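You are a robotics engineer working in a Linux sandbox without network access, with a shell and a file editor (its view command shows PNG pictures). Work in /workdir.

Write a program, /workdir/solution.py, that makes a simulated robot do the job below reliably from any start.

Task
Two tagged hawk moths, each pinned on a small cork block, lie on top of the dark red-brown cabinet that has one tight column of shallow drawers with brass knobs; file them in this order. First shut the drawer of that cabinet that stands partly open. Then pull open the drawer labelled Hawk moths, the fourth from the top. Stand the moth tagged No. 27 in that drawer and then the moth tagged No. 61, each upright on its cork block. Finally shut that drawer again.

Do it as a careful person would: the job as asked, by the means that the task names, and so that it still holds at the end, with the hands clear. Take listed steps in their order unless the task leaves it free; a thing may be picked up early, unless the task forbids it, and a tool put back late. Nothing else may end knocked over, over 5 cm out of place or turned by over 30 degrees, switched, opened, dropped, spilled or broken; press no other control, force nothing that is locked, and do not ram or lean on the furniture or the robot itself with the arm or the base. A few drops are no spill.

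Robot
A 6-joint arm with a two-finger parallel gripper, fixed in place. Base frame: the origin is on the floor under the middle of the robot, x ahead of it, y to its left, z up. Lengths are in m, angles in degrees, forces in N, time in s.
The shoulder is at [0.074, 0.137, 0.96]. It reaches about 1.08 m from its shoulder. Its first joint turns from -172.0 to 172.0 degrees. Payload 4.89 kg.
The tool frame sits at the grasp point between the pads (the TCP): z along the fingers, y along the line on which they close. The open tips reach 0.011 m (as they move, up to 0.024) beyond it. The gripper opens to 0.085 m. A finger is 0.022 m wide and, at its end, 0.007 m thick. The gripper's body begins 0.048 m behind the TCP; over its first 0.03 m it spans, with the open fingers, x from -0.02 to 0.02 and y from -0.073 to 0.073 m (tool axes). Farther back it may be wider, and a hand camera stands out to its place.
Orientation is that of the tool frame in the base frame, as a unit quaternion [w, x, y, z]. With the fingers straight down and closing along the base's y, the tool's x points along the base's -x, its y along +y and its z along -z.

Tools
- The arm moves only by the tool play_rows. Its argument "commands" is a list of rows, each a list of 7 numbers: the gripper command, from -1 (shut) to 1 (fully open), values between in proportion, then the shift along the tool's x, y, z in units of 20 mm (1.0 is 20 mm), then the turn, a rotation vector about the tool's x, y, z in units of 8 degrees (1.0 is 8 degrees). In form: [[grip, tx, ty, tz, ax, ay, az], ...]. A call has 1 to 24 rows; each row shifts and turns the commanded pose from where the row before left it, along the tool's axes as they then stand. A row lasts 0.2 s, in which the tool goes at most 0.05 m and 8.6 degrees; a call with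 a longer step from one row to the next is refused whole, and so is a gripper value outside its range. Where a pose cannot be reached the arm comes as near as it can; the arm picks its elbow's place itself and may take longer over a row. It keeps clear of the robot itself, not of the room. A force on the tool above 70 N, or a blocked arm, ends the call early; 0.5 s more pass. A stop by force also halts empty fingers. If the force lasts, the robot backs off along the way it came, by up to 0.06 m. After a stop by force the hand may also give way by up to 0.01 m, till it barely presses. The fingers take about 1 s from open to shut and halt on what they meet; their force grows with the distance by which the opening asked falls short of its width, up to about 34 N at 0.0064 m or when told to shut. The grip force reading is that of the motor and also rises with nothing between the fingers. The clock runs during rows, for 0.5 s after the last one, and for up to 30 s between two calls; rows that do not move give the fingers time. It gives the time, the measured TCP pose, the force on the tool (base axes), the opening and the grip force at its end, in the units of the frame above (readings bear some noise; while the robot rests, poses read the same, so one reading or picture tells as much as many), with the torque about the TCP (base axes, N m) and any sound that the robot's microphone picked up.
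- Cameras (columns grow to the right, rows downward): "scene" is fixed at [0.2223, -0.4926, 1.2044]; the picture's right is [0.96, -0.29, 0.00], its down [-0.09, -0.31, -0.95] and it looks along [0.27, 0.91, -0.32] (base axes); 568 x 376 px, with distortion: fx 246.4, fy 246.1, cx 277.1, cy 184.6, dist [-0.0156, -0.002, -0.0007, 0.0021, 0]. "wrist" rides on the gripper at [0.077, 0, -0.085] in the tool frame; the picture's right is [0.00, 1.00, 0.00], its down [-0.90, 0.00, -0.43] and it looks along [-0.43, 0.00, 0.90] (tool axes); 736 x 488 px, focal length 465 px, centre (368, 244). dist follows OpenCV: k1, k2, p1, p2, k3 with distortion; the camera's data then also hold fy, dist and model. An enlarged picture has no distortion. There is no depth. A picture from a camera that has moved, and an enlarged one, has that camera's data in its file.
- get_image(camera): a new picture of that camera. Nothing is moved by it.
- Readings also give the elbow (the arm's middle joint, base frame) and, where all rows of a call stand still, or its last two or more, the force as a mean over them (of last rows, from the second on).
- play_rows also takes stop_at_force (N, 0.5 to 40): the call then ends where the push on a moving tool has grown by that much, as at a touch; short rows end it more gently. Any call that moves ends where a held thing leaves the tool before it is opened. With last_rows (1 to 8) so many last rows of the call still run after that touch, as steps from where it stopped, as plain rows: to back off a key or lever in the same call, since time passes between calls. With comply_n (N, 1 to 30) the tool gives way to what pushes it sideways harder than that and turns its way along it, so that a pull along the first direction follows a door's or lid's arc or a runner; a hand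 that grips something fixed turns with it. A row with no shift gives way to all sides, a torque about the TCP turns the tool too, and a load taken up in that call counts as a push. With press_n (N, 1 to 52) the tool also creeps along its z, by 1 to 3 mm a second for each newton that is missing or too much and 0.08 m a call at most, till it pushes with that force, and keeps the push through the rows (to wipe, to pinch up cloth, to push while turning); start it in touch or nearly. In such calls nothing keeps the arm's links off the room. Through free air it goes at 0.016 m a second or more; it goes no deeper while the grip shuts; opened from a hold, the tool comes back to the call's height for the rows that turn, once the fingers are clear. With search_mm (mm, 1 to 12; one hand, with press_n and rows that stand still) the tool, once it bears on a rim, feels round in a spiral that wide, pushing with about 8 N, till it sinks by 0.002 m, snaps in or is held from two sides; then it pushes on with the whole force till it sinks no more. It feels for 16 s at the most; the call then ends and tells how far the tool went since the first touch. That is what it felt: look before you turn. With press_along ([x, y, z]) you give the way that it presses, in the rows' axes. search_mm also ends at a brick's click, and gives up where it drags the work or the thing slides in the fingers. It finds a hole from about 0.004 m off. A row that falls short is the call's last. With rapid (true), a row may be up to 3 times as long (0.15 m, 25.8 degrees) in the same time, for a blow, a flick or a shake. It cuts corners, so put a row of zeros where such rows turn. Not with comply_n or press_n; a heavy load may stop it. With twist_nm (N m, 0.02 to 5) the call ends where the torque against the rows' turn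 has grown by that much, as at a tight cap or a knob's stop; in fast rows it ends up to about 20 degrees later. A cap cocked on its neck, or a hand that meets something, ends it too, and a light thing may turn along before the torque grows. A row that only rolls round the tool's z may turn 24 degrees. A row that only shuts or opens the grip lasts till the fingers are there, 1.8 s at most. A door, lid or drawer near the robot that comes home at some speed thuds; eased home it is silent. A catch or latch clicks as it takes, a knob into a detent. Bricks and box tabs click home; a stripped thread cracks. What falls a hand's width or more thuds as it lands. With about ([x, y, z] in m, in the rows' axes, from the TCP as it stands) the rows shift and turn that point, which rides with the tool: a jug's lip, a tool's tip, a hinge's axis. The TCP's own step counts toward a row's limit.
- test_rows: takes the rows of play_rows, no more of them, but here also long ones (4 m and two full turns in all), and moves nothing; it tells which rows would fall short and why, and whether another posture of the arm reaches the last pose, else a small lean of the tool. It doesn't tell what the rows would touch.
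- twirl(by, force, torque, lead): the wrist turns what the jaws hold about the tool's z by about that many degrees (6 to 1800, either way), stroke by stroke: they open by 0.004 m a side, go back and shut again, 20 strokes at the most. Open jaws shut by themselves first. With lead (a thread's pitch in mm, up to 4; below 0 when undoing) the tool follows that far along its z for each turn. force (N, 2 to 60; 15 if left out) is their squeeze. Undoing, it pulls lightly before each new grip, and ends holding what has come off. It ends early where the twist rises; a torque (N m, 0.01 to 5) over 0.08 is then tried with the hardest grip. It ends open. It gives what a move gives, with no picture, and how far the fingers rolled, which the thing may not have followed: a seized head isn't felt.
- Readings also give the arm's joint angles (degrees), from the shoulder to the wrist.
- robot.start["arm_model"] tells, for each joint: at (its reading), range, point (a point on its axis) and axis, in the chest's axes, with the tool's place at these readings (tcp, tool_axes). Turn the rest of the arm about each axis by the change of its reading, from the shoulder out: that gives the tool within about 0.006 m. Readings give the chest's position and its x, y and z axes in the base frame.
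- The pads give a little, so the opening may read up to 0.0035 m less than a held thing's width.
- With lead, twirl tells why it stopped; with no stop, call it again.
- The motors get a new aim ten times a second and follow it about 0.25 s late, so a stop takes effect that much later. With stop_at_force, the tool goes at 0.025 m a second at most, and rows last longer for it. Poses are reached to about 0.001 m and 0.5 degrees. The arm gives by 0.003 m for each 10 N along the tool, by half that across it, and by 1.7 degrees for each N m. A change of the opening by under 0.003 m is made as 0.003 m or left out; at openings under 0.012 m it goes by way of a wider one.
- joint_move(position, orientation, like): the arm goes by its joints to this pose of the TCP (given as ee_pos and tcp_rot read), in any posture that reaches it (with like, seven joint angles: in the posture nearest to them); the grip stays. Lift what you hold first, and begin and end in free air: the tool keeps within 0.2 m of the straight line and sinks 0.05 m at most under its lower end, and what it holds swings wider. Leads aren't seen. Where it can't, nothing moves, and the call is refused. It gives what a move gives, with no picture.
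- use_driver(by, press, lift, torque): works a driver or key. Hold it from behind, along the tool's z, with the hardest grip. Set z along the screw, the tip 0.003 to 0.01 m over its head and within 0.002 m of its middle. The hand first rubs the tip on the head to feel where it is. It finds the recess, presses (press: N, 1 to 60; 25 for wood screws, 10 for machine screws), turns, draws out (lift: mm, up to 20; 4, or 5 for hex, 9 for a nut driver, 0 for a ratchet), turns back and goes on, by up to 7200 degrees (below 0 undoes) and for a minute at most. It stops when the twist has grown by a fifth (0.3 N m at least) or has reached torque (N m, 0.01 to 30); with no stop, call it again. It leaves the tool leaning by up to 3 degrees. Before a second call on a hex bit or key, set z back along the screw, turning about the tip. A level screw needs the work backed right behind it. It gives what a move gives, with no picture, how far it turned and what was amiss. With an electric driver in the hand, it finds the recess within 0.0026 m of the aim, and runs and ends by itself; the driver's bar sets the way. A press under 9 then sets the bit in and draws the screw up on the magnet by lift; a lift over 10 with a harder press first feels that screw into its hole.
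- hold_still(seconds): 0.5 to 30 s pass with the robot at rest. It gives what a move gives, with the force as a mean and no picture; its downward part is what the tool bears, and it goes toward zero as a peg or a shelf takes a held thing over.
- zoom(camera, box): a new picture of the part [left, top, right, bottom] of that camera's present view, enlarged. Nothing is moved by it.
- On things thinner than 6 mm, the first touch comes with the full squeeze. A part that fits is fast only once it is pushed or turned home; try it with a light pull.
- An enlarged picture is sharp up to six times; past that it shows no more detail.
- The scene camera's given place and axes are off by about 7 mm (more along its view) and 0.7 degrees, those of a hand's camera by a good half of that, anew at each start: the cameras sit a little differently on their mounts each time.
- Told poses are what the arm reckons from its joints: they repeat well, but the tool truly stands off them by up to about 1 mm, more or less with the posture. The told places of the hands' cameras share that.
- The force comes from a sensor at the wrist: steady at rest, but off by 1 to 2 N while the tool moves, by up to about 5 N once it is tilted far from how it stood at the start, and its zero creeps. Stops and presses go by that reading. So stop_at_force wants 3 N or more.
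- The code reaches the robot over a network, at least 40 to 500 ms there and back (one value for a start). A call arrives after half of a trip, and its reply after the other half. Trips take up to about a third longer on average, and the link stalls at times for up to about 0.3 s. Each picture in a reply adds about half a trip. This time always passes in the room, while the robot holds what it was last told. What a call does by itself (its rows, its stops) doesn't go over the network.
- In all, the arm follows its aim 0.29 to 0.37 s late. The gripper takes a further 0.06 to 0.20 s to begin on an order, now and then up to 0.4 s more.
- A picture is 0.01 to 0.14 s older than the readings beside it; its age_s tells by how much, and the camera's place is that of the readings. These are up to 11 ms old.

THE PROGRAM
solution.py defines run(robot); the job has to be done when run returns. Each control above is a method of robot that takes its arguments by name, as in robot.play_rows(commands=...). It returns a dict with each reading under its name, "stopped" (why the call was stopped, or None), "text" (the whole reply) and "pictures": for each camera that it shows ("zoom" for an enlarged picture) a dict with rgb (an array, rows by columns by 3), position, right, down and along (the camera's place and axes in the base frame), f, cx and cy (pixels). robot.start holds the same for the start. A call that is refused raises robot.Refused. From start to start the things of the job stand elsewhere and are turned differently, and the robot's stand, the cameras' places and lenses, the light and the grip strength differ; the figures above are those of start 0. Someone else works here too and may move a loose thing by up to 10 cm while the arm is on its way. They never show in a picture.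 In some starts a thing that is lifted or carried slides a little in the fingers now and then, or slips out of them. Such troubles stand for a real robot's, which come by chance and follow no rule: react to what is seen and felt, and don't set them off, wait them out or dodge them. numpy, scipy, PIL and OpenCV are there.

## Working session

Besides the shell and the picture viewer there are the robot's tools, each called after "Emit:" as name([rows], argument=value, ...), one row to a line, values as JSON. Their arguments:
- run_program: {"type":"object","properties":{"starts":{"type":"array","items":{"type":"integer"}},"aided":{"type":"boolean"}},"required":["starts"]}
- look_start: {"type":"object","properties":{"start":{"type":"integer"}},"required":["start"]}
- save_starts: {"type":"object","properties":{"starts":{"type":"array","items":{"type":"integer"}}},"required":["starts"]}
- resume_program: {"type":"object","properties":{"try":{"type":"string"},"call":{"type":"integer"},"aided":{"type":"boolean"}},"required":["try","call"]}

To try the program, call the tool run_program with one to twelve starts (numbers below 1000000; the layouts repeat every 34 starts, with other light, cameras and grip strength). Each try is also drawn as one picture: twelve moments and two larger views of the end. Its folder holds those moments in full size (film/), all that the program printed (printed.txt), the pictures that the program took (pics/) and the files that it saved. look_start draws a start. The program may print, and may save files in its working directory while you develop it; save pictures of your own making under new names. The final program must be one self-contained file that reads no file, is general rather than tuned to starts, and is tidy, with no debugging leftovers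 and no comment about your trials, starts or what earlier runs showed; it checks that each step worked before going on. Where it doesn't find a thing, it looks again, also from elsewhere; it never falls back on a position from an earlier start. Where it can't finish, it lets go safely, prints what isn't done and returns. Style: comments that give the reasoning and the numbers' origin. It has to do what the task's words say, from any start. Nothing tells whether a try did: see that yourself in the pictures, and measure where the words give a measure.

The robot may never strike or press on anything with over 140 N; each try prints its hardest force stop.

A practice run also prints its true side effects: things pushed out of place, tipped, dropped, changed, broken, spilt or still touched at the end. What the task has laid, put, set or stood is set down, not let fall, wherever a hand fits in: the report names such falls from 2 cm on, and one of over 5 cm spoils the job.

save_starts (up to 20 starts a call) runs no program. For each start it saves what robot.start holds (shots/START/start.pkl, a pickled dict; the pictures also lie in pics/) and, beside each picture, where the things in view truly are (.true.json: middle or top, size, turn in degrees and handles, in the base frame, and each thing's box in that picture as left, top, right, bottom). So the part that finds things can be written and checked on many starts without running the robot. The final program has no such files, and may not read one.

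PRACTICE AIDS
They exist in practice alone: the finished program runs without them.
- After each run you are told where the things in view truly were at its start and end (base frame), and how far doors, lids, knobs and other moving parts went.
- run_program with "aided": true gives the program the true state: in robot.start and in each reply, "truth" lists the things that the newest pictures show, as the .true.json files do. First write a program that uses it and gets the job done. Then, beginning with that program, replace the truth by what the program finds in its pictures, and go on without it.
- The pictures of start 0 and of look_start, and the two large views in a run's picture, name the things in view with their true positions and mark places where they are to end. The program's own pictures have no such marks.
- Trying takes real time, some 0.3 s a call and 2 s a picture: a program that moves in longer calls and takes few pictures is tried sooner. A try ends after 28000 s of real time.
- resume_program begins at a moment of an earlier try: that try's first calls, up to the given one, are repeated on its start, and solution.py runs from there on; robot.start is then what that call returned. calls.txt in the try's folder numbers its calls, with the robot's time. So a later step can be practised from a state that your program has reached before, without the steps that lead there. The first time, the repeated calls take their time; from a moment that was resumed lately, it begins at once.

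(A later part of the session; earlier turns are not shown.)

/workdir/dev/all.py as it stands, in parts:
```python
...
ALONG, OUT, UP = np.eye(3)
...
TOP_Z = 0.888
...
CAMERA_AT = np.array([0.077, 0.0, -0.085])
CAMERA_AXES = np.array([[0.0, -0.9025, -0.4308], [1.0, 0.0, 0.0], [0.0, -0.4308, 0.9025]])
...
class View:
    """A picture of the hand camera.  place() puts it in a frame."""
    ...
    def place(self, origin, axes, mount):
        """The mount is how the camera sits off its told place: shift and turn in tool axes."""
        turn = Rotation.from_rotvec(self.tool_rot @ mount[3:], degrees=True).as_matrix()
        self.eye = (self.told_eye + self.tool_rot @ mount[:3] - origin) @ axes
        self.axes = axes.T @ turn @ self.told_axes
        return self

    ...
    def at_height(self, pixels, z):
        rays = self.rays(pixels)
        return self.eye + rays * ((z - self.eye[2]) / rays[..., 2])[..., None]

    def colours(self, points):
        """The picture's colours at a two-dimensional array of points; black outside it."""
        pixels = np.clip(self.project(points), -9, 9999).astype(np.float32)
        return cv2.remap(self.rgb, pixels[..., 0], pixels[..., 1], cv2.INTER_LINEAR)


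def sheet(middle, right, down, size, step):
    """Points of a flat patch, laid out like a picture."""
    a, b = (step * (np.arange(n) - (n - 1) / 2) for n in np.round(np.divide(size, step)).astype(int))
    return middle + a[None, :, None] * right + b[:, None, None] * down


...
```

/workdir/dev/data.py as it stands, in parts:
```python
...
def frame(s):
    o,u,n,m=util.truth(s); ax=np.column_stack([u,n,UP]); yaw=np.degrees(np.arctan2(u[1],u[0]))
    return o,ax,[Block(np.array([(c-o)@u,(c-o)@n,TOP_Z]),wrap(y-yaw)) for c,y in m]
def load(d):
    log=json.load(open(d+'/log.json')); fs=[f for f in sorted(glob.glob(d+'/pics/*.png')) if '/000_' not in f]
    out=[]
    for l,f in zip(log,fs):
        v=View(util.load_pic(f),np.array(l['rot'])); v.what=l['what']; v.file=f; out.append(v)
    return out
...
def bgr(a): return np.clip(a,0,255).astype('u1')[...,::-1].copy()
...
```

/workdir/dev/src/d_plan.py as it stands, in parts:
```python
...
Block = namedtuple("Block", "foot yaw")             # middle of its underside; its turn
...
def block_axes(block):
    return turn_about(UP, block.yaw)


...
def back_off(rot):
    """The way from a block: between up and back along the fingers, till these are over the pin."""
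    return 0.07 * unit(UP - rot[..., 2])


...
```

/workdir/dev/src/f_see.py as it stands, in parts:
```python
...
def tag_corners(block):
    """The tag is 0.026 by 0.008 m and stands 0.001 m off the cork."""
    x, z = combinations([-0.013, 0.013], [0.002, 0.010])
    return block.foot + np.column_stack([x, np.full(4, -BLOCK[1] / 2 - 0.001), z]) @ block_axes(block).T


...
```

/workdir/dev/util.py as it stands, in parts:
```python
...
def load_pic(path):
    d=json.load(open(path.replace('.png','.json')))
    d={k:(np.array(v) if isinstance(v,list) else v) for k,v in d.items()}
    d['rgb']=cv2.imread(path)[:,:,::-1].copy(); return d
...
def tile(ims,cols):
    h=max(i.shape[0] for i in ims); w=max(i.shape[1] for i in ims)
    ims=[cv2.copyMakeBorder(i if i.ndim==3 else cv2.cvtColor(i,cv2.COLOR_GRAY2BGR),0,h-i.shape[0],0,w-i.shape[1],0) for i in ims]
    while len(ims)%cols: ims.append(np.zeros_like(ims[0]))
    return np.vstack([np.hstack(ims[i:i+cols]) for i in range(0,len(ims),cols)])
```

Emit:
run_program(starts=[102,103,104,105,107,109,110,131,135,128,122,133])

```text
start 102: the program ran to its end; ended at 261 s after 117 calls; force stops 0; side effects: none; picture: runs/014_start102/film.png
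truly, at the start (base frame, m): browns drawer middle [0.965, -0.003, 0.691], slid to 0.12 (shut 0.0, open 0.346); hawk moths drawer middle [1.05, -0.088, 0.625], slid to 0.0 (shut 0.0, open 0.346); pinned hawk moth middle [0.764, -0.153, 0.9], turned -112.0 degrees; pinned hawk moth middle [0.829, -0.228, 0.9], turned -54.0 degrees; relaxing chamber switch middle [0.916, -0.082, 0.947], turned to -0.0 degrees (shut 0.0, open 50.0)
truly, at the end (base frame, m): browns drawer middle [1.05, -0.088, 0.691], slid to -0.0 (shut 0.0, open 0.346); hawk moths drawer middle [1.05, -0.088, 0.625], slid to -0.0 (shut 0.0, open 0.346); pinned hawk moth middle [0.994, -0.288, 0.626], turned 15.0 degrees; pinned hawk moth middle [1.042, 0.063, 0.626], turned -135.0 degrees; relaxing chamber switch middle [0.916, -0.082, 0.947], turned to -0.0 degrees (shut 0.0, open 50.0); relaxing chamber door middle [1.032, 0.008, 0.982], turned to 0.0 degrees (shut 0.0, open 110.0); whites drawer middle [1.05, -0.088, 0.823], slid to 0.0 (shut 0.0, open 0.346); blues drawer middle [1.05, -0.088, 0.757], slid to 0.0 (shut 0.0, open 0.346); coppers drawer middle [1.05, -0.088, 0.559], slid to 0.0 (shut 0.0, open 0.346); relaxing chamber middle [1.08, -0.09, 0.978], turned -135.0 degrees; glass water dish middle [1.18, -0.056, 0.922], turned -135.0 degrees
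truly, parts that move: browns drawer slides from 0 (shut) to 346 (open) mm: 120 at the start, -0 to 120 on the way, -0 at the end; hawk moths drawer slides from 0 (shut) to 346 (open) mm: 0 at the start, 0 to 331.8 on the way, -0 at the end; relaxing chamber switch turns from 0 (shut) to 50 (open) degrees: -0 at the start, -0 to -0 on the way, -0 at the end; screen microscope focus turns from 0 (shut) to 180 (open) degrees: 0 at the start, 0 to 0 on the way, 0 at the end; screen microscope lamp turns from 0 (shut) to 50 (open) degrees: -0 at the start, -0 to -0 on the way, -0 at the end; relaxing chamber door turns from 0 (shut) to 110 (open) degrees: 0 at the start, 0 to 0 on the way, 0 at the end; whites drawer slides from 0 (shut) to 346 (open) mm: 0 at the start, 0 to 0 on the way, 0 at the end; blues drawer slides from 0 (shut) to 346 (open) mm: 0 at the start, 0 to 0 on the way, 0 at the end
Both moths are filed and the drawers are shut.

start 103: the program ran to its end; ended at 336 s after 150 calls; force stops 0; side effects: none; picture: runs/014_start103/film.png
truly, at the start (base frame, m): browns drawer middle [0.73, -0.735, 0.691], slid to 0.12 (shut 0.0, open 0.346); hawk moths drawer middle [0.73, -0.855, 0.625], slid to 0.0 (shut 0.0, open 0.346); pinned hawk moth middle [0.662, -0.704, 0.9], turned -57.0 degrees; pinned hawk moth middle [0.508, -0.849, 0.9], turned -58.0 degrees
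truly, at the end (base frame, m): browns drawer middle [0.73, -0.855, 0.691], slid to -0.0 (shut 0.0, open 0.346); hawk moths drawer middle [0.73, -0.855, 0.625], slid to -0.0 (shut 0.0, open 0.346); pinned hawk moth middle [0.67, -0.964, 0.626], turned -89.0 degrees; relaxing chamber switch middle [0.64, -0.756, 0.947], turned to -0.0 degrees (shut 0.0, open 50.0); relaxing chamber door middle [0.785, -0.774, 0.982], turned to 0.0 degrees (shut 0.0, open 110.0); pinned hawk moth middle [0.862, -0.798, 0.626], turned -175.0 degrees; whites drawer middle [0.73, -0.855, 0.823], slid to -0.0 (shut 0.0, open 0.346); blues drawer middle [0.73, -0.855, 0.757], slid to 0.0 (shut 0.0, open 0.346); pinned hawk moth middle [0.953, -0.796, 0.626], turned -180.0 degrees; coppers drawer middle [0.73, -0.855, 0.559], slid to 0.0 (shut 0.0, open 0.346); relaxing chamber middle [0.75, -0.877, 0.978], turned -180.0 degrees; glass water dish middle [0.845, -0.924, 0.922], turned 180.0 degrees
truly, parts that move: browns drawer slides from 0 (shut) to 346 (open) mm: 120 at the start, -0 to 120 on the way, -0 at the end; hawk moths drawer slides from 0 (shut) to 346 (open) mm: 0 at the start, 0 to 332.4 on the way, -0 at the end; cordless feather dryer switch turns from 0 (shut) to 50 (open) degrees: -0 at the start, -0 to -0 on the way, -0 at the end; relaxing chamber door turns from 0 (shut) to 110 (open) degrees: 0 at the start, 0 to 0 on the way, 0 at the end; whites drawer slides from 0 (shut) to 346 (open) mm: 0 at the start, 0 to 0 on the way, -0 at the end; blues drawer slides from 0 (shut) to 346 (open) mm: 0 at the start, 0 to 0 on the way, 0 at the end; coppers drawer slides from 0 (shut) to 346 (open) mm: 0 at the start, 0 to 0 on the way, 0 at the end; ground beetles drawer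 slides from 0 (shut) to 346 (open) mm: 0 at the start, 0 to 0 on the way, 0 at the end
No. 27: the moth slipped out of the fingers; looking again.
Both moths are filed and the drawers are shut.

start 104: the program ran to its end; ended at 340 s after 153 calls; force stops 0; side effects: none; picture: runs/014_start104/film.png
truly, at the start (base frame, m): browns drawer middle [0.73, -0.735, 0.691], slid to 0.12 (shut 0.0, open 0.346); hawk moths drawer middle [0.73, -0.855, 0.625], slid to 0.0 (shut 0.0, open 0.346); pinned hawk moth middle [0.731, -0.722, 0.9], turned 160.0 degrees; pinned hawk moth middle [0.518, -0.81, 0.9], turned 24.0 degrees
truly, at the end (base frame, m): browns drawer middle [0.73, -0.855, 0.691], slid to -0.0 (shut 0.0, open 0.346); hawk moths drawer middle [0.73, -0.855, 0.625], slid to -0.0 (shut 0.0, open 0.346); pinned hawk moth middle [0.671, -0.967, 0.626], turned 180.0 degrees; relaxing chamber door middle [0.785, -0.774, 0.982], turned to 0.0 degrees (shut 0.0, open 110.0); whites drawer middle [0.73, -0.855, 0.823], slid to -0.0 (shut 0.0, open 0.346); blues drawer middle [0.73, -0.855, 0.757], slid to 0.0 (shut 0.0, open 0.346); coppers drawer middle [0.73, -0.855, 0.559], slid to 0.0 (shut 0.0, open 0.346); relaxing chamber middle [0.75, -0.877, 0.978], turned -180.0 degrees; glass water dish middle [0.845, -0.924, 0.922], turned 180.0 degrees
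truly, parts that move: browns drawer slides from 0 (shut) to 346 (open) mm: 120 at the start, -0 to 120 on the way, -0 at the end; hawk moths drawer slides from 0 (shut) to 346 (open) mm: 0 at the start, 0 to 332.7 on the way, -0 at the end; cordless feather dryer switch turns from 0 (shut) to 50 (open) degrees: -0 at the start, -0 to -0 on the way, -0 at the end; relaxing chamber switch turns from 0 (shut) to 50 (open) degrees: -0 at the start, -0 to -0 on the way, -0 at the end; relaxing chamber door turns from 0 (shut) to 110 (open) degrees: 0 at the start, 0 to 0 on the way, 0 at the end; whites drawer slides from 0 (shut) to 346 (open) mm: 0 at the start, 0 to 0 on the way, -0 at the end; blues drawer slides from 0 (shut) to 346 (open) mm: 0 at the start, 0 to 0 on the way, 0 at the end; coppers drawer slides from 0 (shut) to 346 (open) mm: 0 at the start, 0 to 0 on the way, 0 at the end
No. 27: the moth slipped out of the fingers; looking again.
Both moths are filed and the drawers are shut.

start 105: the program ran to its end; ended at 271 s after 134 calls; force stops 0; side effects: none; picture: runs/014_start105/film.png
truly, at the start (base frame, m): browns drawer middle [0.43, -0.535, 0.691], slid to 0.12 (shut 0.0, open 0.346); pinned hawk moth middle [0.424, -0.501, 0.9], turned -54.0 degrees; pinned hawk moth middle [0.23, -0.771, 0.9], turned 29.0 degrees; screen microscope middle [-0.07, -0.684, 1.053], turned -180.0 degrees; relaxing chamber switch middle [0.34, -0.556, 0.947], turned to -0.0 degrees (shut 0.0, open 50.0); ammonites drawer middle [-0.014, -0.673, 0.788], slid to 0.0 (shut 0.0, open 0.314); specimen slide middle [-0.25, -0.554, 0.877], turned 180.0 degrees; specimen slide middle [-0.25, -0.599, 0.877], turned -176.0 degrees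; specimen slide middle [-0.25, -0.644, 0.877], turned -172.0 degrees; relaxing chamber middle [0.45, -0.677, 0.978], turned -180.0 degrees
truly, at the end (base frame, m): browns drawer middle [0.43, -0.655, 0.691], slid to -0.0 (shut 0.0, open 0.346); hawk moths drawer middle [0.43, -0.655, 0.625], slid to -0.0 (shut 0.0, open 0.346); pinned hawk moth middle [0.487, -0.741, 0.626], turned -90.0 degrees; relaxing chamber door middle [0.485, -0.574, 0.982], turned to 0.0 degrees (shut 0.0, open 110.0); pinned butterfly middle [0.463, -0.593, 0.692], turned 180.0 degrees; relaxing chamber switch middle [0.34, -0.556, 0.947], turned to -0.0 degrees (shut 0.0, open 50.0); pinned butterfly middle [0.367, -0.598, 0.692], turned -173.0 degrees; whites drawer middle [0.43, -0.655, 0.823], slid to -0.0 (shut 0.0, open 0.346); blues drawer middle [0.43, -0.655, 0.757], slid to 0.0 (shut 0.0, open 0.346); relaxing chamber middle [0.45, -0.677, 0.978], turned -180.0 degrees; glass water dish middle [0.545, -0.724, 0.922], turned 180.0 degrees; coppers drawer middle [0.43, -0.655, 0.559], slid to 0.0 (shut 0.0, open 0.346)
truly, parts that move: browns drawer slides from 0 (shut) to 346 (open) mm: 120 at the start, -0 to 120 on the way, -0 at the end; relaxing chamber switch turns from 0 (shut) to 50 (open) degrees: -0 at the start, -0 to -0 on the way, -0 at the end; ammonites drawer slides from 0 (shut) to 314 (open) mm: 0 at the start, 0 to 0 on the way, 0 at the end; relaxing chamber door turns from 0 (shut) to 110 (open) degrees: 0 at the start, 0 to 0 on the way, 0 at the end; whites drawer slides from 0 (shut) to 346 (open) mm: 0 at the start, 0 to 0 on the way, -0 at the end; blues drawer slides from 0 (shut) to 346 (open) mm: 0 at the start, 0 to 0 on the way, 0 at the end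; duplicates drawer slides from 0 (shut) to 346 (open) mm: 0 at the start, 0 to 0 on the way, 0 at the end; hawk moths drawer slides from 0 (shut) to 346 (open) mm: 0 at the start, 0 to 333 on the way, -0 at the end
Both moths are filed and the drawers are shut.

start 107: the program ran to its end; ended at 258 s after 119 calls; force stops 0; side effects: none; picture: runs/014_start107/film.png
truly, at the start (base frame, m): browns drawer middle [0.73, -0.735, 0.691], slid to 0.12 (shut 0.0, open 0.346); hawk moths drawer middle [0.73, -0.855, 0.625], slid to 0.0 (shut 0.0, open 0.346); pinned hawk moth middle [0.695, -0.714, 0.9], turned -119.0 degrees; pinned hawk moth middle [0.536, -0.761, 0.9], turned -20.0 degrees; specimen slide middle [0.05, -0.754, 0.877], turned 180.0 degrees
truly, at the end (base frame, m): browns drawer middle [0.73, -0.855, 0.691], slid to -0.0 (shut 0.0, open 0.346); hawk moths drawer middle [0.73, -0.855, 0.625], slid to -0.0 (shut 0.0, open 0.346); pinned hawk moth middle [0.81, -0.962, 0.626], turned -89.0 degrees; relaxing chamber switch middle [0.64, -0.756, 0.947], turned to -0.0 degrees (shut 0.0, open 50.0); relaxing chamber door middle [0.785, -0.774, 0.982], turned to 0.0 degrees (shut 0.0, open 110.0); whites drawer middle [0.73, -0.855, 0.823], slid to 0.0 (shut 0.0, open 0.346); blues drawer middle [0.73, -0.855, 0.757], slid to 0.0 (shut 0.0, open 0.346); coppers drawer middle [0.73, -0.855, 0.559], slid to 0.0 (shut 0.0, open 0.346); relaxing chamber middle [0.75, -0.877, 0.978], turned -180.0 degrees; glass water dish middle [0.845, -0.924, 0.922], turned 180.0 degrees; pinned hawk moth middle [0.951, -0.886, 0.626], turned 175.0 degrees
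truly, parts that move: browns drawer slides from 0 (shut) to 346 (open) mm: 120 at the start, -0 to 120 on the way, -0 at the end; hawk moths drawer slides from 0 (shut) to 346 (open) mm: 0 at the start, 0 to 333.2 on the way, -0 at the end; cordless feather dryer switch turns from 0 (shut) to 50 (open) degrees: -0 at the start, -0 to -0 on the way, -0 at the end; relaxing chamber switch turns from 0 (shut) to 50 (open) degrees: -0 at the start, -0 to -0 on the way, -0 at the end; relaxing chamber door turns from 0 (shut) to 110 (open) degrees: 0 at the start, 0 to 0 on the way, 0 at the end; whites drawer slides from 0 (shut) to 346 (open) mm: 0 at the start, 0 to 0 on the way, 0 at the end; blues drawer slides from 0 (shut) to 346 (open) mm: 0 at the start, 0 to 0 on the way, 0 at the end; coppers drawer slides from 0 (shut) to 346 (open) mm: 0 at the start, 0 to 0 on the way, 0 at the end
Both moths are filed and the drawers are shut.

start 109: the program ran to its end; ended at 254 s after 123 calls; force stops 0; side effects: none; picture: runs/014_start109/film.png
truly, at the start (base frame, m): browns drawer middle [0.753, -0.074, 0.691], slid to 0.12 (shut 0.0, open 0.346); hawk moths drawer middle [0.838, -0.159, 0.625], slid to 0.0 (shut 0.0, open 0.346); pinned hawk moth middle [0.716, -0.306, 0.9], turned -56.0 degrees; pinned hawk moth middle [0.62, -0.303, 0.9], turned 48.0 degrees; relaxing chamber switch middle [0.704, -0.153, 0.947], turned to -0.0 degrees (shut 0.0, open 50.0); relaxing chamber door middle [0.82, -0.063, 0.982], turned to 0.0 degrees (shut 0.0, open 110.0)
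truly, at the end (base frame, m): browns drawer middle [0.838, -0.159, 0.691], slid to -0.0 (shut 0.0, open 0.346); hawk moths drawer middle [0.838, -0.159, 0.625], slid to -0.0 (shut 0.0, open 0.346); pinned hawk moth middle [0.969, -0.176, 0.626], turned -135.0 degrees; relaxing chamber door middle [0.82, -0.063, 0.982], turned to 0.0 degrees (shut 0.0, open 110.0); relaxing chamber switch middle [0.704, -0.153, 0.947], turned to -0.0 degrees (shut 0.0, open 50.0); whites drawer middle [0.838, -0.159, 0.823], slid to 0.0 (shut 0.0, open 0.346); blues drawer middle [0.838, -0.159, 0.757], slid to 0.0 (shut 0.0, open 0.346); relaxing chamber middle [0.868, -0.161, 0.978], turned -135.0 degrees; coppers drawer middle [0.838, -0.159, 0.559], slid to 0.0 (shut 0.0, open 0.346)
truly, parts that move: browns drawer slides from 0 (shut) to 346 (open) mm: 120 at the start, -0 to 120 on the way, -0 at the end; hawk moths drawer slides from 0 (shut) to 346 (open) mm: 0 at the start, 0 to 332.8 on the way, -0 at the end; relaxing chamber switch turns from 0 (shut) to 50 (open) degrees: -0 at the start, -0 to -0 on the way, -0 at the end; relaxing chamber door turns from 0 (shut) to 110 (open) degrees: 0 at the start, 0 to 0 on the way, 0 at the end; screen microscope focus turns from 0 (shut) to 180 (open) degrees: 0 at the start, 0 to 0 on the way, 0 at the end; screen microscope lamp turns from 0 (shut) to 50 (open) degrees: -0 at the start, -0 to -0 on the way, -0 at the end; whites drawer slides from 0 (shut) to 346 (open) mm: 0 at the start, 0 to 0 on the way, 0 at the end; blues drawer slides from 0 (shut) to 346 (open) mm: 0 at the start, 0 to 0 on the way, 0 at the end
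Both moths are filed and the drawers are shut.

start 110: the program ran to its end; ended at 226 s after 110 calls; force stops 0; side effects: none; picture: runs/014_start110/film.png
truly, at the start (base frame, m): browns drawer middle [0.48, -0.585, 0.691], slid to 0.12 (shut 0.0, open 0.346); hawk moths drawer middle [0.48, -0.705, 0.625], slid to 0.0 (shut 0.0, open 0.346); pinned hawk moth middle [0.229, -0.72, 0.9], turned 105.0 degrees; pinned hawk moth middle [0.298, -0.872, 0.9], turned -58.0 degrees; screen microscope middle [-0.02, -0.734, 1.053], turned -180.0 degrees; relaxing chamber switch middle [0.39, -0.606, 0.947], turned to -0.0 degrees (shut 0.0, open 50.0)
truly, at the end (base frame, m): browns drawer middle [0.48, -0.705, 0.691], slid to -0.0 (shut 0.0, open 0.346); hawk moths drawer middle [0.48, -0.705, 0.625], slid to -0.0 (shut 0.0, open 0.346); pinned hawk moth middle [0.418, -0.803, 0.626], turned -90.0 degrees; relaxing chamber door middle [0.535, -0.624, 0.982], turned to 0.0 degrees (shut 0.0, open 110.0); whites drawer middle [0.48, -0.705, 0.823], slid to 0.0 (shut 0.0, open 0.346); blues drawer middle [0.48, -0.705, 0.757], slid to 0.0 (shut 0.0, open 0.346); relaxing chamber middle [0.5, -0.727, 0.978], turned -180.0 degrees; coppers drawer middle [0.48, -0.705, 0.559], slid to 0.0 (shut 0.0, open 0.346)
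truly, parts that move: browns drawer slides from 0 (shut) to 346 (open) mm: 120 at the start, -0 to 120 on the way, -0 at the end; hawk moths drawer slides from 0 (shut) to 346 (open) mm: 0 at the start, 0 to 333 on the way, -0 at the end; relaxing chamber switch turns from 0 (shut) to 50 (open) degrees: -0 at the start, -0 to -0 on the way, -0 at the end; relaxing chamber door turns from 0 (shut) to 110 (open) degrees: 0 at the start, 0 to 0 on the way, 0 at the end; whites drawer slides from 0 (shut) to 346 (open) mm: 0 at the start, 0 to 0 on the way, 0 at the end; blues drawer slides from 0 (shut) to 346 (open) mm: 0 at the start, 0 to 0 on the way, 0 at the end; coppers drawer slides from 0 (shut) to 346 (open) mm: 0 at the start, 0 to 0 on the way, 0 at the end; ground beetles drawer slides from 0 (shut) to 346 (open) mm: 0 at the start, 0 to 0 on the way, 0 at the end
Both moths are filed and the drawers are shut.

start 131: the program ran to its end; ended at 259 s after 122 calls; force stops 0; side effects: none; picture: runs/014_start131/film.png
truly, at the start (base frame, m): browns drawer middle [0.735, 0.73, 0.691], slid to 0.12 (shut 0.0, open 0.346); hawk moths drawer middle [0.855, 0.73, 0.625], slid to 0.0 (shut 0.0, open 0.346); pinned hawk moth middle [0.715, 0.664, 0.9], turned -24.0 degrees; pinned hawk moth middle [0.812, 0.504, 0.9], turned 157.0 degrees; cordless feather dryer middle [-0.193, 0.574, 0.91], turned -90.0 degrees
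truly, at the end (base frame, m): browns drawer middle [0.855, 0.73, 0.691], slid to -0.0 (shut 0.0, open 0.346); hawk moths drawer middle [0.855, 0.73, 0.625], slid to -0.0 (shut 0.0, open 0.346); pinned hawk moth middle [0.958, 0.67, 0.626], turned 0.0 degrees; pinned butterfly middle [0.795, 0.763, 0.692], turned -90.0 degrees; relaxing chamber switch middle [0.756, 0.64, 0.947], turned to -0.0 degrees (shut 0.0, open 50.0); relaxing chamber door middle [0.774, 0.785, 0.982], turned to 0.0 degrees (shut 0.0, open 110.0); whites drawer middle [0.855, 0.73, 0.823], slid to 0.0 (shut 0.0, open 0.346); blues drawer middle [0.855, 0.73, 0.757], slid to 0.0 (shut 0.0, open 0.346); coppers drawer middle [0.855, 0.73, 0.559], slid to 0.0 (shut 0.0, open 0.346); relaxing chamber middle [0.877, 0.75, 0.978], turned -90.0 degrees; glass water dish middle [0.924, 0.845, 0.922], turned -90.0 degrees
truly, parts that move: browns drawer slides from 0 (shut) to 346 (open) mm: 120 at the start, -0 to 120 on the way, -0 at the end; hawk moths drawer slides from 0 (shut) to 346 (open) mm: 0 at the start, 0 to 332.2 on the way, -0 at the end; screen microscope lamp turns from 0 (shut) to 50 (open) degrees: -0 at the start, -0 to -0 on the way, -0 at the end; relaxing chamber door turns from 0 (shut) to 110 (open) degrees: 0 at the start, 0 to 0 on the way, 0 at the end; relaxing chamber switch turns from 0 (shut) to 50 (open) degrees: -0 at the start, -0 to -0 on the way, -0 at the end; whites drawer slides from 0 (shut) to 346 (open) mm: 0 at the start, 0 to 0 on the way, 0 at the end; blues drawer slides from 0 (shut) to 346 (open) mm: 0 at the start, 0 to 0 on the way, 0 at the end; coppers drawer slides from 0 (shut) to 346 (open) mm: 0 at the start, 0 to 0 on the way, 0 at the end
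Both moths are filed and the drawers are shut.

start 135: the program ran to its end; ended at 285 s after 111 calls; force stops 0; side effects: none; picture: runs/014_start135/film.png
truly, at the start (base frame, m): browns drawer middle [0.48, -0.585, 0.691], slid to 0.12 (shut 0.0, open 0.346); pinned hawk moth middle [0.264, -0.609, 0.9], turned -82.0 degrees; pinned hawk moth middle [0.287, -0.694, 0.9], turned 172.0 degrees
truly, at the end (base frame, m): browns drawer middle [0.48, -0.705, 0.691], slid to -0.0 (shut 0.0, open 0.346); hawk moths drawer middle [0.48, -0.705, 0.625], slid to -0.0 (shut 0.0, open 0.346); pinned hawk moth middle [0.558, -0.589, 0.626], turned -90.0 degrees; relaxing chamber door middle [0.535, -0.624, 0.982], turned to 0.0 degrees (shut 0.0, open 110.0); relaxing chamber switch middle [0.39, -0.606, 0.947], turned to -0.0 degrees (shut 0.0, open 50.0); whites drawer middle [0.48, -0.705, 0.823], slid to 0.0 (shut 0.0, open 0.346); blues drawer middle [0.48, -0.705, 0.757], slid to 0.0 (shut 0.0, open 0.346); relaxing chamber middle [0.5, -0.727, 0.978], turned 180.0 degrees; glass water dish middle [0.595, -0.774, 0.922], turned 180.0 degrees; coppers drawer middle [0.48, -0.705, 0.559], slid to 0.0 (shut 0.0, open 0.346)
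truly, parts that move: browns drawer slides from 0 (shut) to 346 (open) mm: 120 at the start, -0 to 120 on the way, -0 at the end; relaxing chamber switch turns from 0 (shut) to 50 (open) degrees: -0 at the start, -0 to -0 on the way, -0 at the end; relaxing chamber door turns from 0 (shut) to 110 (open) degrees: 0 at the start, 0 to 0 on the way, 0 at the end; whites drawer slides from 0 (shut) to 346 (open) mm: 0 at the start, 0 to 0 on the way, 0 at the end; blues drawer slides from 0 (shut) to 346 (open) mm: 0 at the start, 0 to 0 on the way, 0 at the end; duplicates drawer slides from 0 (shut) to 346 (open) mm: 0 at the start, 0 to 0 on the way, 0 at the end; hawk moths drawer slides from 0 (shut) to 346 (open) mm: 0 at the start, 0 to 327.9 on the way, -0 at the end; coppers drawer slides from 0 (shut) to 346 (open) mm: 0 at the start, 0 to 0 on the way, 0 at the end
Both moths are filed and the drawers are shut.

start 128: the program ran to its end; ended at 245 s after 119 calls; force stops 0; side effects: none; picture: runs/014_start128/film.png
truly, at the start (base frame, m): browns drawer middle [0.48, -0.585, 0.691], slid to 0.12 (shut 0.0, open 0.346); pinned hawk moth middle [0.377, -0.579, 0.9], turned 7.0 degrees; pinned hawk moth middle [0.255, -0.723, 0.9], turned 38.0 degrees; relaxing chamber switch middle [0.39, -0.606, 0.947], turned to -0.0 degrees (shut 0.0, open 50.0); relaxing chamber door middle [0.535, -0.624, 0.982], turned to 0.0 degrees (shut 0.0, open 110.0); relaxing chamber middle [0.5, -0.727, 0.978], turned 180.0 degrees
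truly, at the end (base frame, m): browns drawer middle [0.48, -0.705, 0.691], slid to -0.0 (shut 0.0, open 0.346); hawk moths drawer middle [0.48, -0.705, 0.625], slid to -0.0 (shut 0.0, open 0.346); pinned hawk moth middle [0.559, -0.589, 0.626], turned 90.0 degrees; relaxing chamber door middle [0.535, -0.624, 0.982], turned to 0.0 degrees (shut 0.0, open 110.0); relaxing chamber switch middle [0.39, -0.606, 0.947], turned to -0.0 degrees (shut 0.0, open 50.0); whites drawer middle [0.48, -0.705, 0.823], slid to -0.0 (shut 0.0, open 0.346); blues drawer middle [0.48, -0.705, 0.757], slid to 0.0 (shut 0.0, open 0.346); relaxing chamber middle [0.5, -0.727, 0.978], turned 180.0 degrees; glass water dish middle [0.595, -0.774, 0.922], turned 180.0 degrees; coppers drawer middle [0.48, -0.705, 0.559], slid to 0.0 (shut 0.0, open 0.346)
truly, parts that move: browns drawer slides from 0 (shut) to 346 (open) mm: 120 at the start, -0 to 120 on the way, -0 at the end; relaxing chamber switch turns from 0 (shut) to 50 (open) degrees: -0 at the start, -0 to -0 on the way, -0 at the end; relaxing chamber door turns from 0 (shut) to 110 (open) degrees: 0 at the start, 0 to 0 on the way, 0 at the end; whites drawer slides from 0 (shut) to 346 (open) mm: 0 at the start, 0 to 0 on the way, -0 at the end; blues drawer slides from 0 (shut) to 346 (open) mm: 0 at the start, 0 to 0 on the way, 0 at the end; duplicates drawer slides from 0 (shut) to 346 (open) mm: 0 at the start, 0 to 0 on the way, 0 at the end; hawk moths drawer slides from 0 (shut) to 346 (open) mm: 0 at the start, 0 to 332.1 on the way, -0 at the end; coppers drawer slides from 0 (shut) to 346 (open) mm: 0 at the start, 0 to 0 on the way, 0 at the end
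Both moths are filed and the drawers are shut.

start 122: the program ran to its end; ended at 227 s after 110 calls; force stops 0; side effects: none; picture: runs/014_start122/film.png
truly, at the start (base frame, m): browns drawer middle [0.58, -0.585, 0.691], slid to 0.12 (shut 0.0, open 0.346); hawk moths drawer middle [0.58, -0.705, 0.625], slid to 0.0 (shut 0.0, open 0.346); pinned hawk moth middle [0.363, -0.732, 0.9], turned -136.0 degrees; pinned hawk moth middle [0.399, -0.826, 0.9], turned -126.0 degrees; screen microscope middle [0.08, -0.734, 1.053], turned -180.0 degrees
truly, at the end (base frame, m): browns drawer middle [0.58, -0.705, 0.691], slid to -0.0 (shut 0.0, open 0.346); hawk moths drawer middle [0.58, -0.705, 0.625], slid to -0.0 (shut 0.0, open 0.346); pinned hawk moth middle [0.682, -0.592, 0.626], turned 180.0 degrees; relaxing chamber door middle [0.635, -0.624, 0.982], turned to 0.0 degrees (shut 0.0, open 110.0); whites drawer middle [0.58, -0.705, 0.823], slid to 0.0 (shut 0.0, open 0.346); blues drawer middle [0.58, -0.705, 0.757], slid to 0.0 (shut 0.0, open 0.346); relaxing chamber middle [0.6, -0.727, 0.978], turned -180.0 degrees; glass water dish middle [0.695, -0.774, 0.922], turned 180.0 degrees; coppers drawer middle [0.58, -0.705, 0.559], slid to 0.0 (shut 0.0, open 0.346)
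truly, parts that move: browns drawer slides from 0 (shut) to 346 (open) mm: 120 at the start, -0 to 120 on the way, -0 at the end; hawk moths drawer slides from 0 (shut) to 346 (open) mm: 0 at the start, 0 to 332.2 on the way, -0 at the end; relaxing chamber door turns from 0 (shut) to 110 (open) degrees: 0 at the start, 0 to 0 on the way, 0 at the end; whites drawer slides from 0 (shut) to 346 (open) mm: 0 at the start, 0 to 0 on the way, 0 at the end; blues drawer slides from 0 (shut) to 346 (open) mm: 0 at the start, 0 to 0 on the way, 0 at the end; coppers drawer slides from 0 (shut) to 346 (open) mm: 0 at the start, 0 to 0 on the way, 0 at the end; ground beetles drawer slides from 0 (shut) to 346 (open) mm: 0 at the start, 0 to 0 on the way, 0 at the end; winding crank turns from 0 (shut) to 360 (open) degrees: 0 at the start, 0 to 0 on the way, 0 at the end
Both moths are filed and the drawers are shut.

start 133: the program ran to its end; ended at 254 s after 111 calls; force stops 0; side effects: none; picture: runs/014_start133/film.png
truly, at the start (base frame, m): browns drawer middle [1.036, -0.003, 0.691], slid to 0.12 (shut 0.0, open 0.346); hawk moths drawer middle [1.121, -0.088, 0.625], slid to 0.0 (shut 0.0, open 0.346); pinned hawk moth middle [0.989, -0.03, 0.9], turned 174.0 degrees; pinned hawk moth middle [0.994, -0.281, 0.9], turned 71.0 degrees
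truly, at the end (base frame, m): browns drawer middle [1.121, -0.088, 0.691], slid to -0.0 (shut 0.0, open 0.346); hawk moths drawer middle [1.121, -0.088, 0.625], slid to -0.0 (shut 0.0, open 0.346); pinned hawk moth middle [1.119, -0.254, 0.626], turned 127.0 degrees; relaxing chamber switch middle [0.987, -0.082, 0.947], turned to -0.0 degrees (shut 0.0, open 50.0); relaxing chamber door middle [1.102, 0.008, 0.982], turned to 0.0 degrees (shut 0.0, open 110.0); whites drawer middle [1.121, -0.088, 0.823], slid to 0.0 (shut 0.0, open 0.346); blues drawer middle [1.121, -0.088, 0.757], slid to 0.0 (shut 0.0, open 0.346); coppers drawer middle [1.121, -0.088, 0.559], slid to 0.0 (shut 0.0, open 0.346); relaxing chamber middle [1.15, -0.09, 0.978], turned -135.0 degrees; glass water dish middle [1.251, -0.056, 0.922], turned -135.0 degrees
truly, parts that move: browns drawer slides from 0 (shut) to 346 (open) mm: 120 at the start, -0 to 120 on the way, -0 at the end; hawk moths drawer slides from 0 (shut) to 346 (open) mm: 0 at the start, 0 to 332 on the way, -0 at the end; screen microscope lamp turns from 0 (shut) to 50 (open) degrees: -0 at the start, -0 to -0 on the way, -0 at the end; relaxing chamber switch turns from 0 (shut) to 50 (open) degrees: -0 at the start, -0 to -0 on the way, -0 at the end; relaxing chamber door turns from 0 (shut) to 110 (open) degrees: 0 at the start, 0 to 0 on the way, 0 at the end; whites drawer slides from 0 (shut) to 346 (open) mm: 0 at the start, 0 to 0 on the way, 0 at the end; blues drawer slides from 0 (shut) to 346 (open) mm: 0 at the start, 0 to 0 on the way, 0 at the end; coppers drawer slides from 0 (shut) to 346 (open) mm: 0 at the start, 0 to 0 on the way, 0 at the end
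Both moths are filed and the drawers are shut.
```

```bash
cd /workdir; md5sum solution.py runs/014_start102/solution.py; grep -c DEV solution.py; ls runs | grep ^014; ls runs/014_start103 runs/014_start103/pics | tr '\n' ' '; echo; cat runs/014_start103/pics/$(ls runs/014_start103/pics | grep json | tail -1); cat dev/util.py
```

```text
59b8e71ba3358d8df16142ee15e3d749  solution.py
59b8e71ba3358d8df16142ee15e3d749  runs/014_start102/solution.py
0
014_start102
014_start103
014_start104
014_start105
014_start107
014_start109
014_start110
014_start122
014_start128
014_start131
014_start133
014_start135
runs/014_start103: calls.txt film film.png pics printed.txt solution.py  runs/014_start103/pics: 000_scene.json 000_scene.png 000_wrist.json 000_wrist.png 003_wrist.json 003_wrist.png 008_wrist.json 008_wrist.png 013_wrist.json 013_wrist.png 019_wrist.json 019_wrist.png 031_wrist.json 031_wrist.png 044_wrist.json 044_wrist.png 064_wrist.json 064_wrist.png 069_wrist.json 069_wrist.png 074_wrist.json 074_wrist.png 081_wrist.json 081_wrist.png 087_wrist.json 087_wrist.png 088_zoom.json 088_zoom.png 094_wrist.json 094_wrist.png 095_zoom.json 095_zoom.png 102_wrist.json 102_wrist.png 114_wrist.json 114_wrist.png 120_wrist.json 120_wrist.png 125_wrist.json 125_wrist.png 130_wrist.json 130_wrist.png 142_wrist.json 142_wrist.png 147_wrist.json 147_wrist.png 153_wrist.json 153_wrist.png 167_wrist.json 167_wrist.png 171_wrist.json 171_wrist.png 183_wrist.json 183_wrist.png 
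{"position": [0.7666, -0.4127, 0.8438], "right": [0.0135, -0.4518, 0.892], "down": [-0.9255, -0.3435, -0.1599], "along": [0.3787, -0.8233, -0.4227], "f": 464.7, "cx": 368.0, "cy": 244.0, "age_s": 0.029}import pickle, json, numpy as np, cv2, glob, os
UP=np.array([0,0,1.0])
def unit(v):
    v=np.asarray(v,float); return v/np.linalg.norm(v)
def truth(s):
    t=json.load(open(f'/workdir/shots/{s%34}/pics/000_scene.true.json'))['things']
    b=[x for x in t if x['name']=='browns drawer'][0]
    n=unit(b['axis']); u=np.cross(n,UP)
    o=np.array(b['handles'][0])-n*b['now']; o[2]=0
    moths=[(np.array(x['centre']),x['yaw']) for x in t if x['name']=='pinned hawk moth']
    return o,u,n,moths
def load_pic(path):
    d=json.load(open(path.replace('.png','.json')))
    d={k:(np.array(v) if isinstance(v,list) else v) for k,v in d.items()}
    d['rgb']=cv2.imread(path)[:,:,::-1].copy(); return d
def project(c,P):
    d=np.asarray(P)-c['position']; z=d@c['along']; x=d@c['right']/z; y=d@c['down']/z
    if 'dist' in c:
        k1,k2,p1,p2,k3=c['dist']; r2=x*x+y*y; k=1+k1*r2+k2*r2*r2+k3*r2**3
        x,y=x*k+2*p1*x*y+p2*(r2+2*x*x), y*k+p1*(r2+2*y*y)+2*p2*x*y
    return np.stack([c['cx']+c['f']*x,c['cy']+c.get('fy',c['f'])*y],-1),z
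def ortho(c,o,a,b,ra,rb,res,grid=0.05):
    A=np.arange(ra[0],ra[1],res*np.sign(ra[1]-ra[0])); B=np.arange(rb[0],rb[1],res*np.sign(rb[1]-rb[0]))
    P=o+A[None,:,None]*a+B[:,None,None]*b
    uv,z=project(c,P); uv[z<0]=-10
    im=cv2.remap(c['rgb'],(uv[...,0]-0.5).astype('f4'),(uv[...,1]-0.5).astype('f4'),cv2.INTER_LINEAR)[:,:,::-1].copy()
    if grid:
        for g in np.arange(np.ceil(min(ra)/grid),np.floor(max(ra)/grid)+1)*grid:
            i=int(np.argmin(abs(A-g))); im[::4,i]=(255,255,0); cv2.putText(im,f'{g:.3g}',(i+1,10),0,0.33,(0,255,255))
        for g in np.arange(np.ceil(min(rb)/grid),np.floor(max(rb)/grid)+1)*grid:
            i=int(np.argmin(abs(B-g))); im[i,::4]=(255,255,0); cv2.putText(im,f'{g:.3g}',(1,i-1),0,0.33,(0,255,255))
    return im
def tile(ims,cols):
    h=max(i.shape[0] for i in ims); w=max(i.shape[1] for i in ims)
    ims=[cv2.copyMakeBorder(i if i.ndim==3 else cv2.cvtColor(i,cv2.COLOR_GRAY2BGR),0,h-i.shape[0],0,w-i.shape[1],0) for i in ims]
    while len(ims)%cols: ims.append(np.zeros_like(ims[0]))
    return np.vstack([np.hstack(ims[i:i+cols]) for i in range(0,len(ims),cols)])
```

```bash
cd /workdir/dev; export OMP_NUM_THREADS=1; cat > verify.py <<'E'
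"""Sheets for checking runs of the final build: drawer contents at the last look, and tags in order of first pick-up."""
from data import *
drawers,tags=[],[]
for d in sorted(glob.glob(f'../runs/{sys.argv[1]}_start*')):
    s=int(d.split('start')[1]); o,ax,bl=frame(s%34)
    vs=[]
    for f in sorted(glob.glob(d+'/pics/*.png')):
        if '/000_' in f: continue
        v=View(util.load_pic(f),np.eye(3)).place(o,ax,np.zeros(6)); v.file=f; vs.append(v)
    v=vs[-2]   # the last look into the drawer; the very last is at its shut front
    im=bgr(v.colours(sheet(np.array([0,0.145,0.626]),-ALONG,OUT,(0.54,0.34),0.0012)))
    cv2.putText(im,str(s),(3,16),0,0.6,(0,255,255),2); drawers.append(im)
    zooms=[i for i,v in enumerate(vs) if 'zoom' in v.file]
    near=lambda p: int(np.argmin([np.linalg.norm((b.foot-p)[:2]) for b in bl]))
    first=next(v for v in vs[zooms[-1]+1:] if v.eye[2]<1.12)
    R=first.axes@CAMERA_AXES.T; tcp=first.eye-R@CAMERA_AT; taken=near(tcp-back_off(R))
    row=[]
    for want in (taken,1-taken):
        z=[vs[i] for i in zooms if near(vs[i].at_height(vs[i].centre,TOP_Z+0.006))==want]
        if z:
            v=z[-1]; b=bl[want]; p=v.at_height(v.centre,TOP_Z+0.006); p[2]=TOP_Z
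            im=bgr(v.colours(sheet(tag_corners(Block(p,b.yaw)).mean(0),block_axes(b)[:,0],-UP,(0.055,0.034),0.00025)))
        else: im=np.zeros((136,220,3),'u1')
        cv2.putText(im,f'{s} '+('first' if want==taken else 'second'),(3,14),0,0.5,(0,255,255)); row.append(im)
    tags.append(np.hstack(row+[np.zeros((136,10,3),'u1')]))
cv2.imwrite('t.png',np.vstack([util.tile(drawers,4),util.tile(tags,4)]))
E
python3 verify.py 014
```

```text
(no output)
```

View /workdir/dev/t.png

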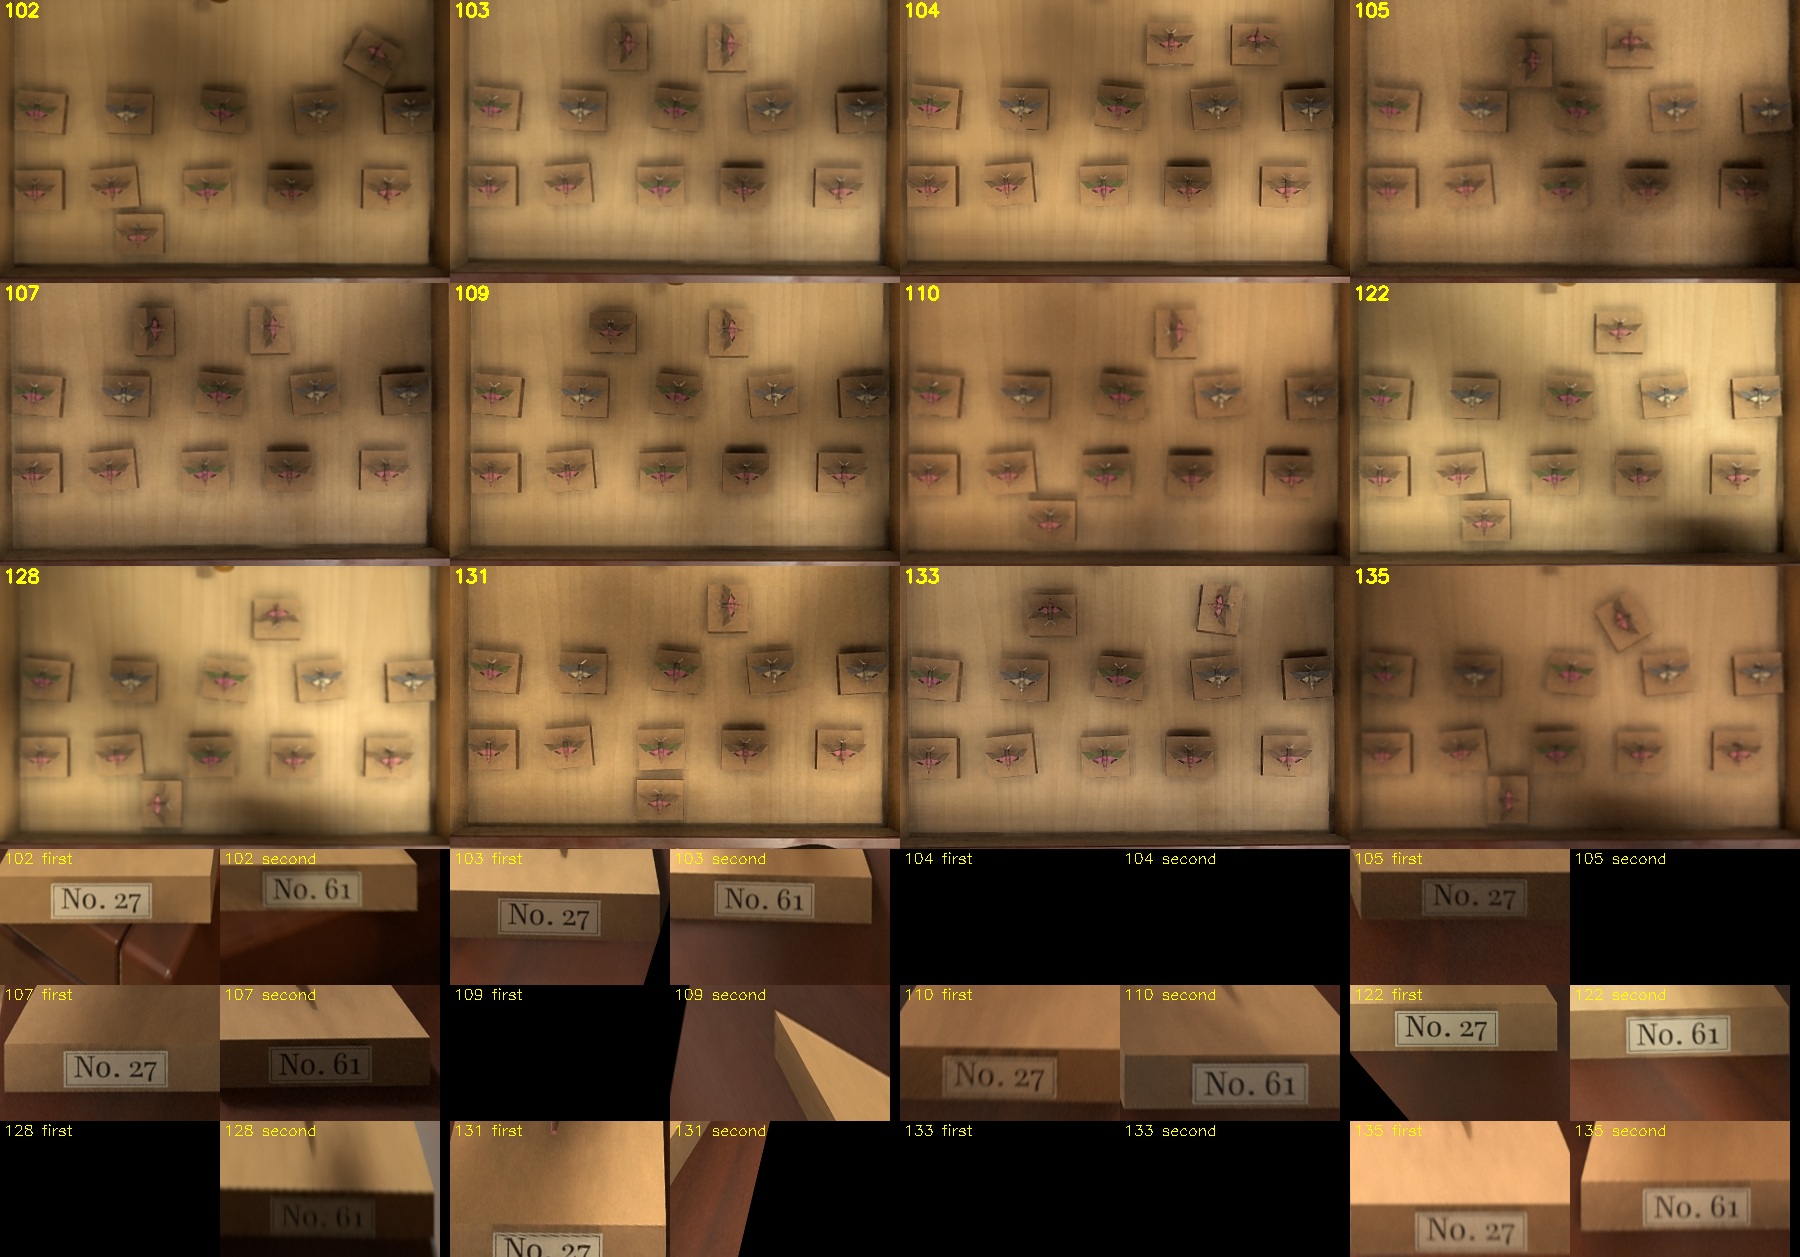

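```bash
cd /workdir/dev; export OMP_NUM_THREADS=1; cat > t31.py <<'E'
from data import *
rows=[]
for s in map(int,sys.argv[2:]):
    d=f'../runs/{sys.argv[1]}_start{s}'; o,ax,bl=frame(s%34)
    print(s,'true',[(b.foot[:2].round(3).tolist(),round(b.yaw)) for b in bl])
    fs=[f for f in sorted(glob.glob(d+'/pics/*.png')) if '/000_' not in f]
    z=[i for i,f in enumerate(fs) if 'zoom' in f]; row=[]
    for i in (z+[z[-1]+1,z[-1]+2,z[-1]+3])[:5]:
        v=View(util.load_pic(fs[i]),np.eye(3)).place(o,ax,np.zeros(6)); p=v.at_height(v.centre,TOP_Z+0.006)
        im=cv2.resize(bgr(v.rgb),(360,240),interpolation=cv2.INTER_AREA)
        cv2.putText(im,'%d %s aim %.2f %.2f'%(s,fs[i][-13:-4].strip('/'),*p[:2]),(3,16),0,0.5,(0,255,255)); row.append(im)
    rows+=row+[np.zeros_like(row[0])]*(5-len(row))
cv2.imwrite('t.png',util.tile(rows,5))
E
python3 t31.py 014 104 109 133 131
```

```text
104 true [([0.001, -0.067], 160), ([-0.212, -0.155], 24)]
109 true [([-0.19, -0.217], -101), ([-0.256, -0.147], 3)]
133 true [([-0.052, -0.066], 129), ([-0.226, -0.247], 26)]
131 true [([-0.066, -0.06], -114), ([-0.226, -0.157], 67)]
```

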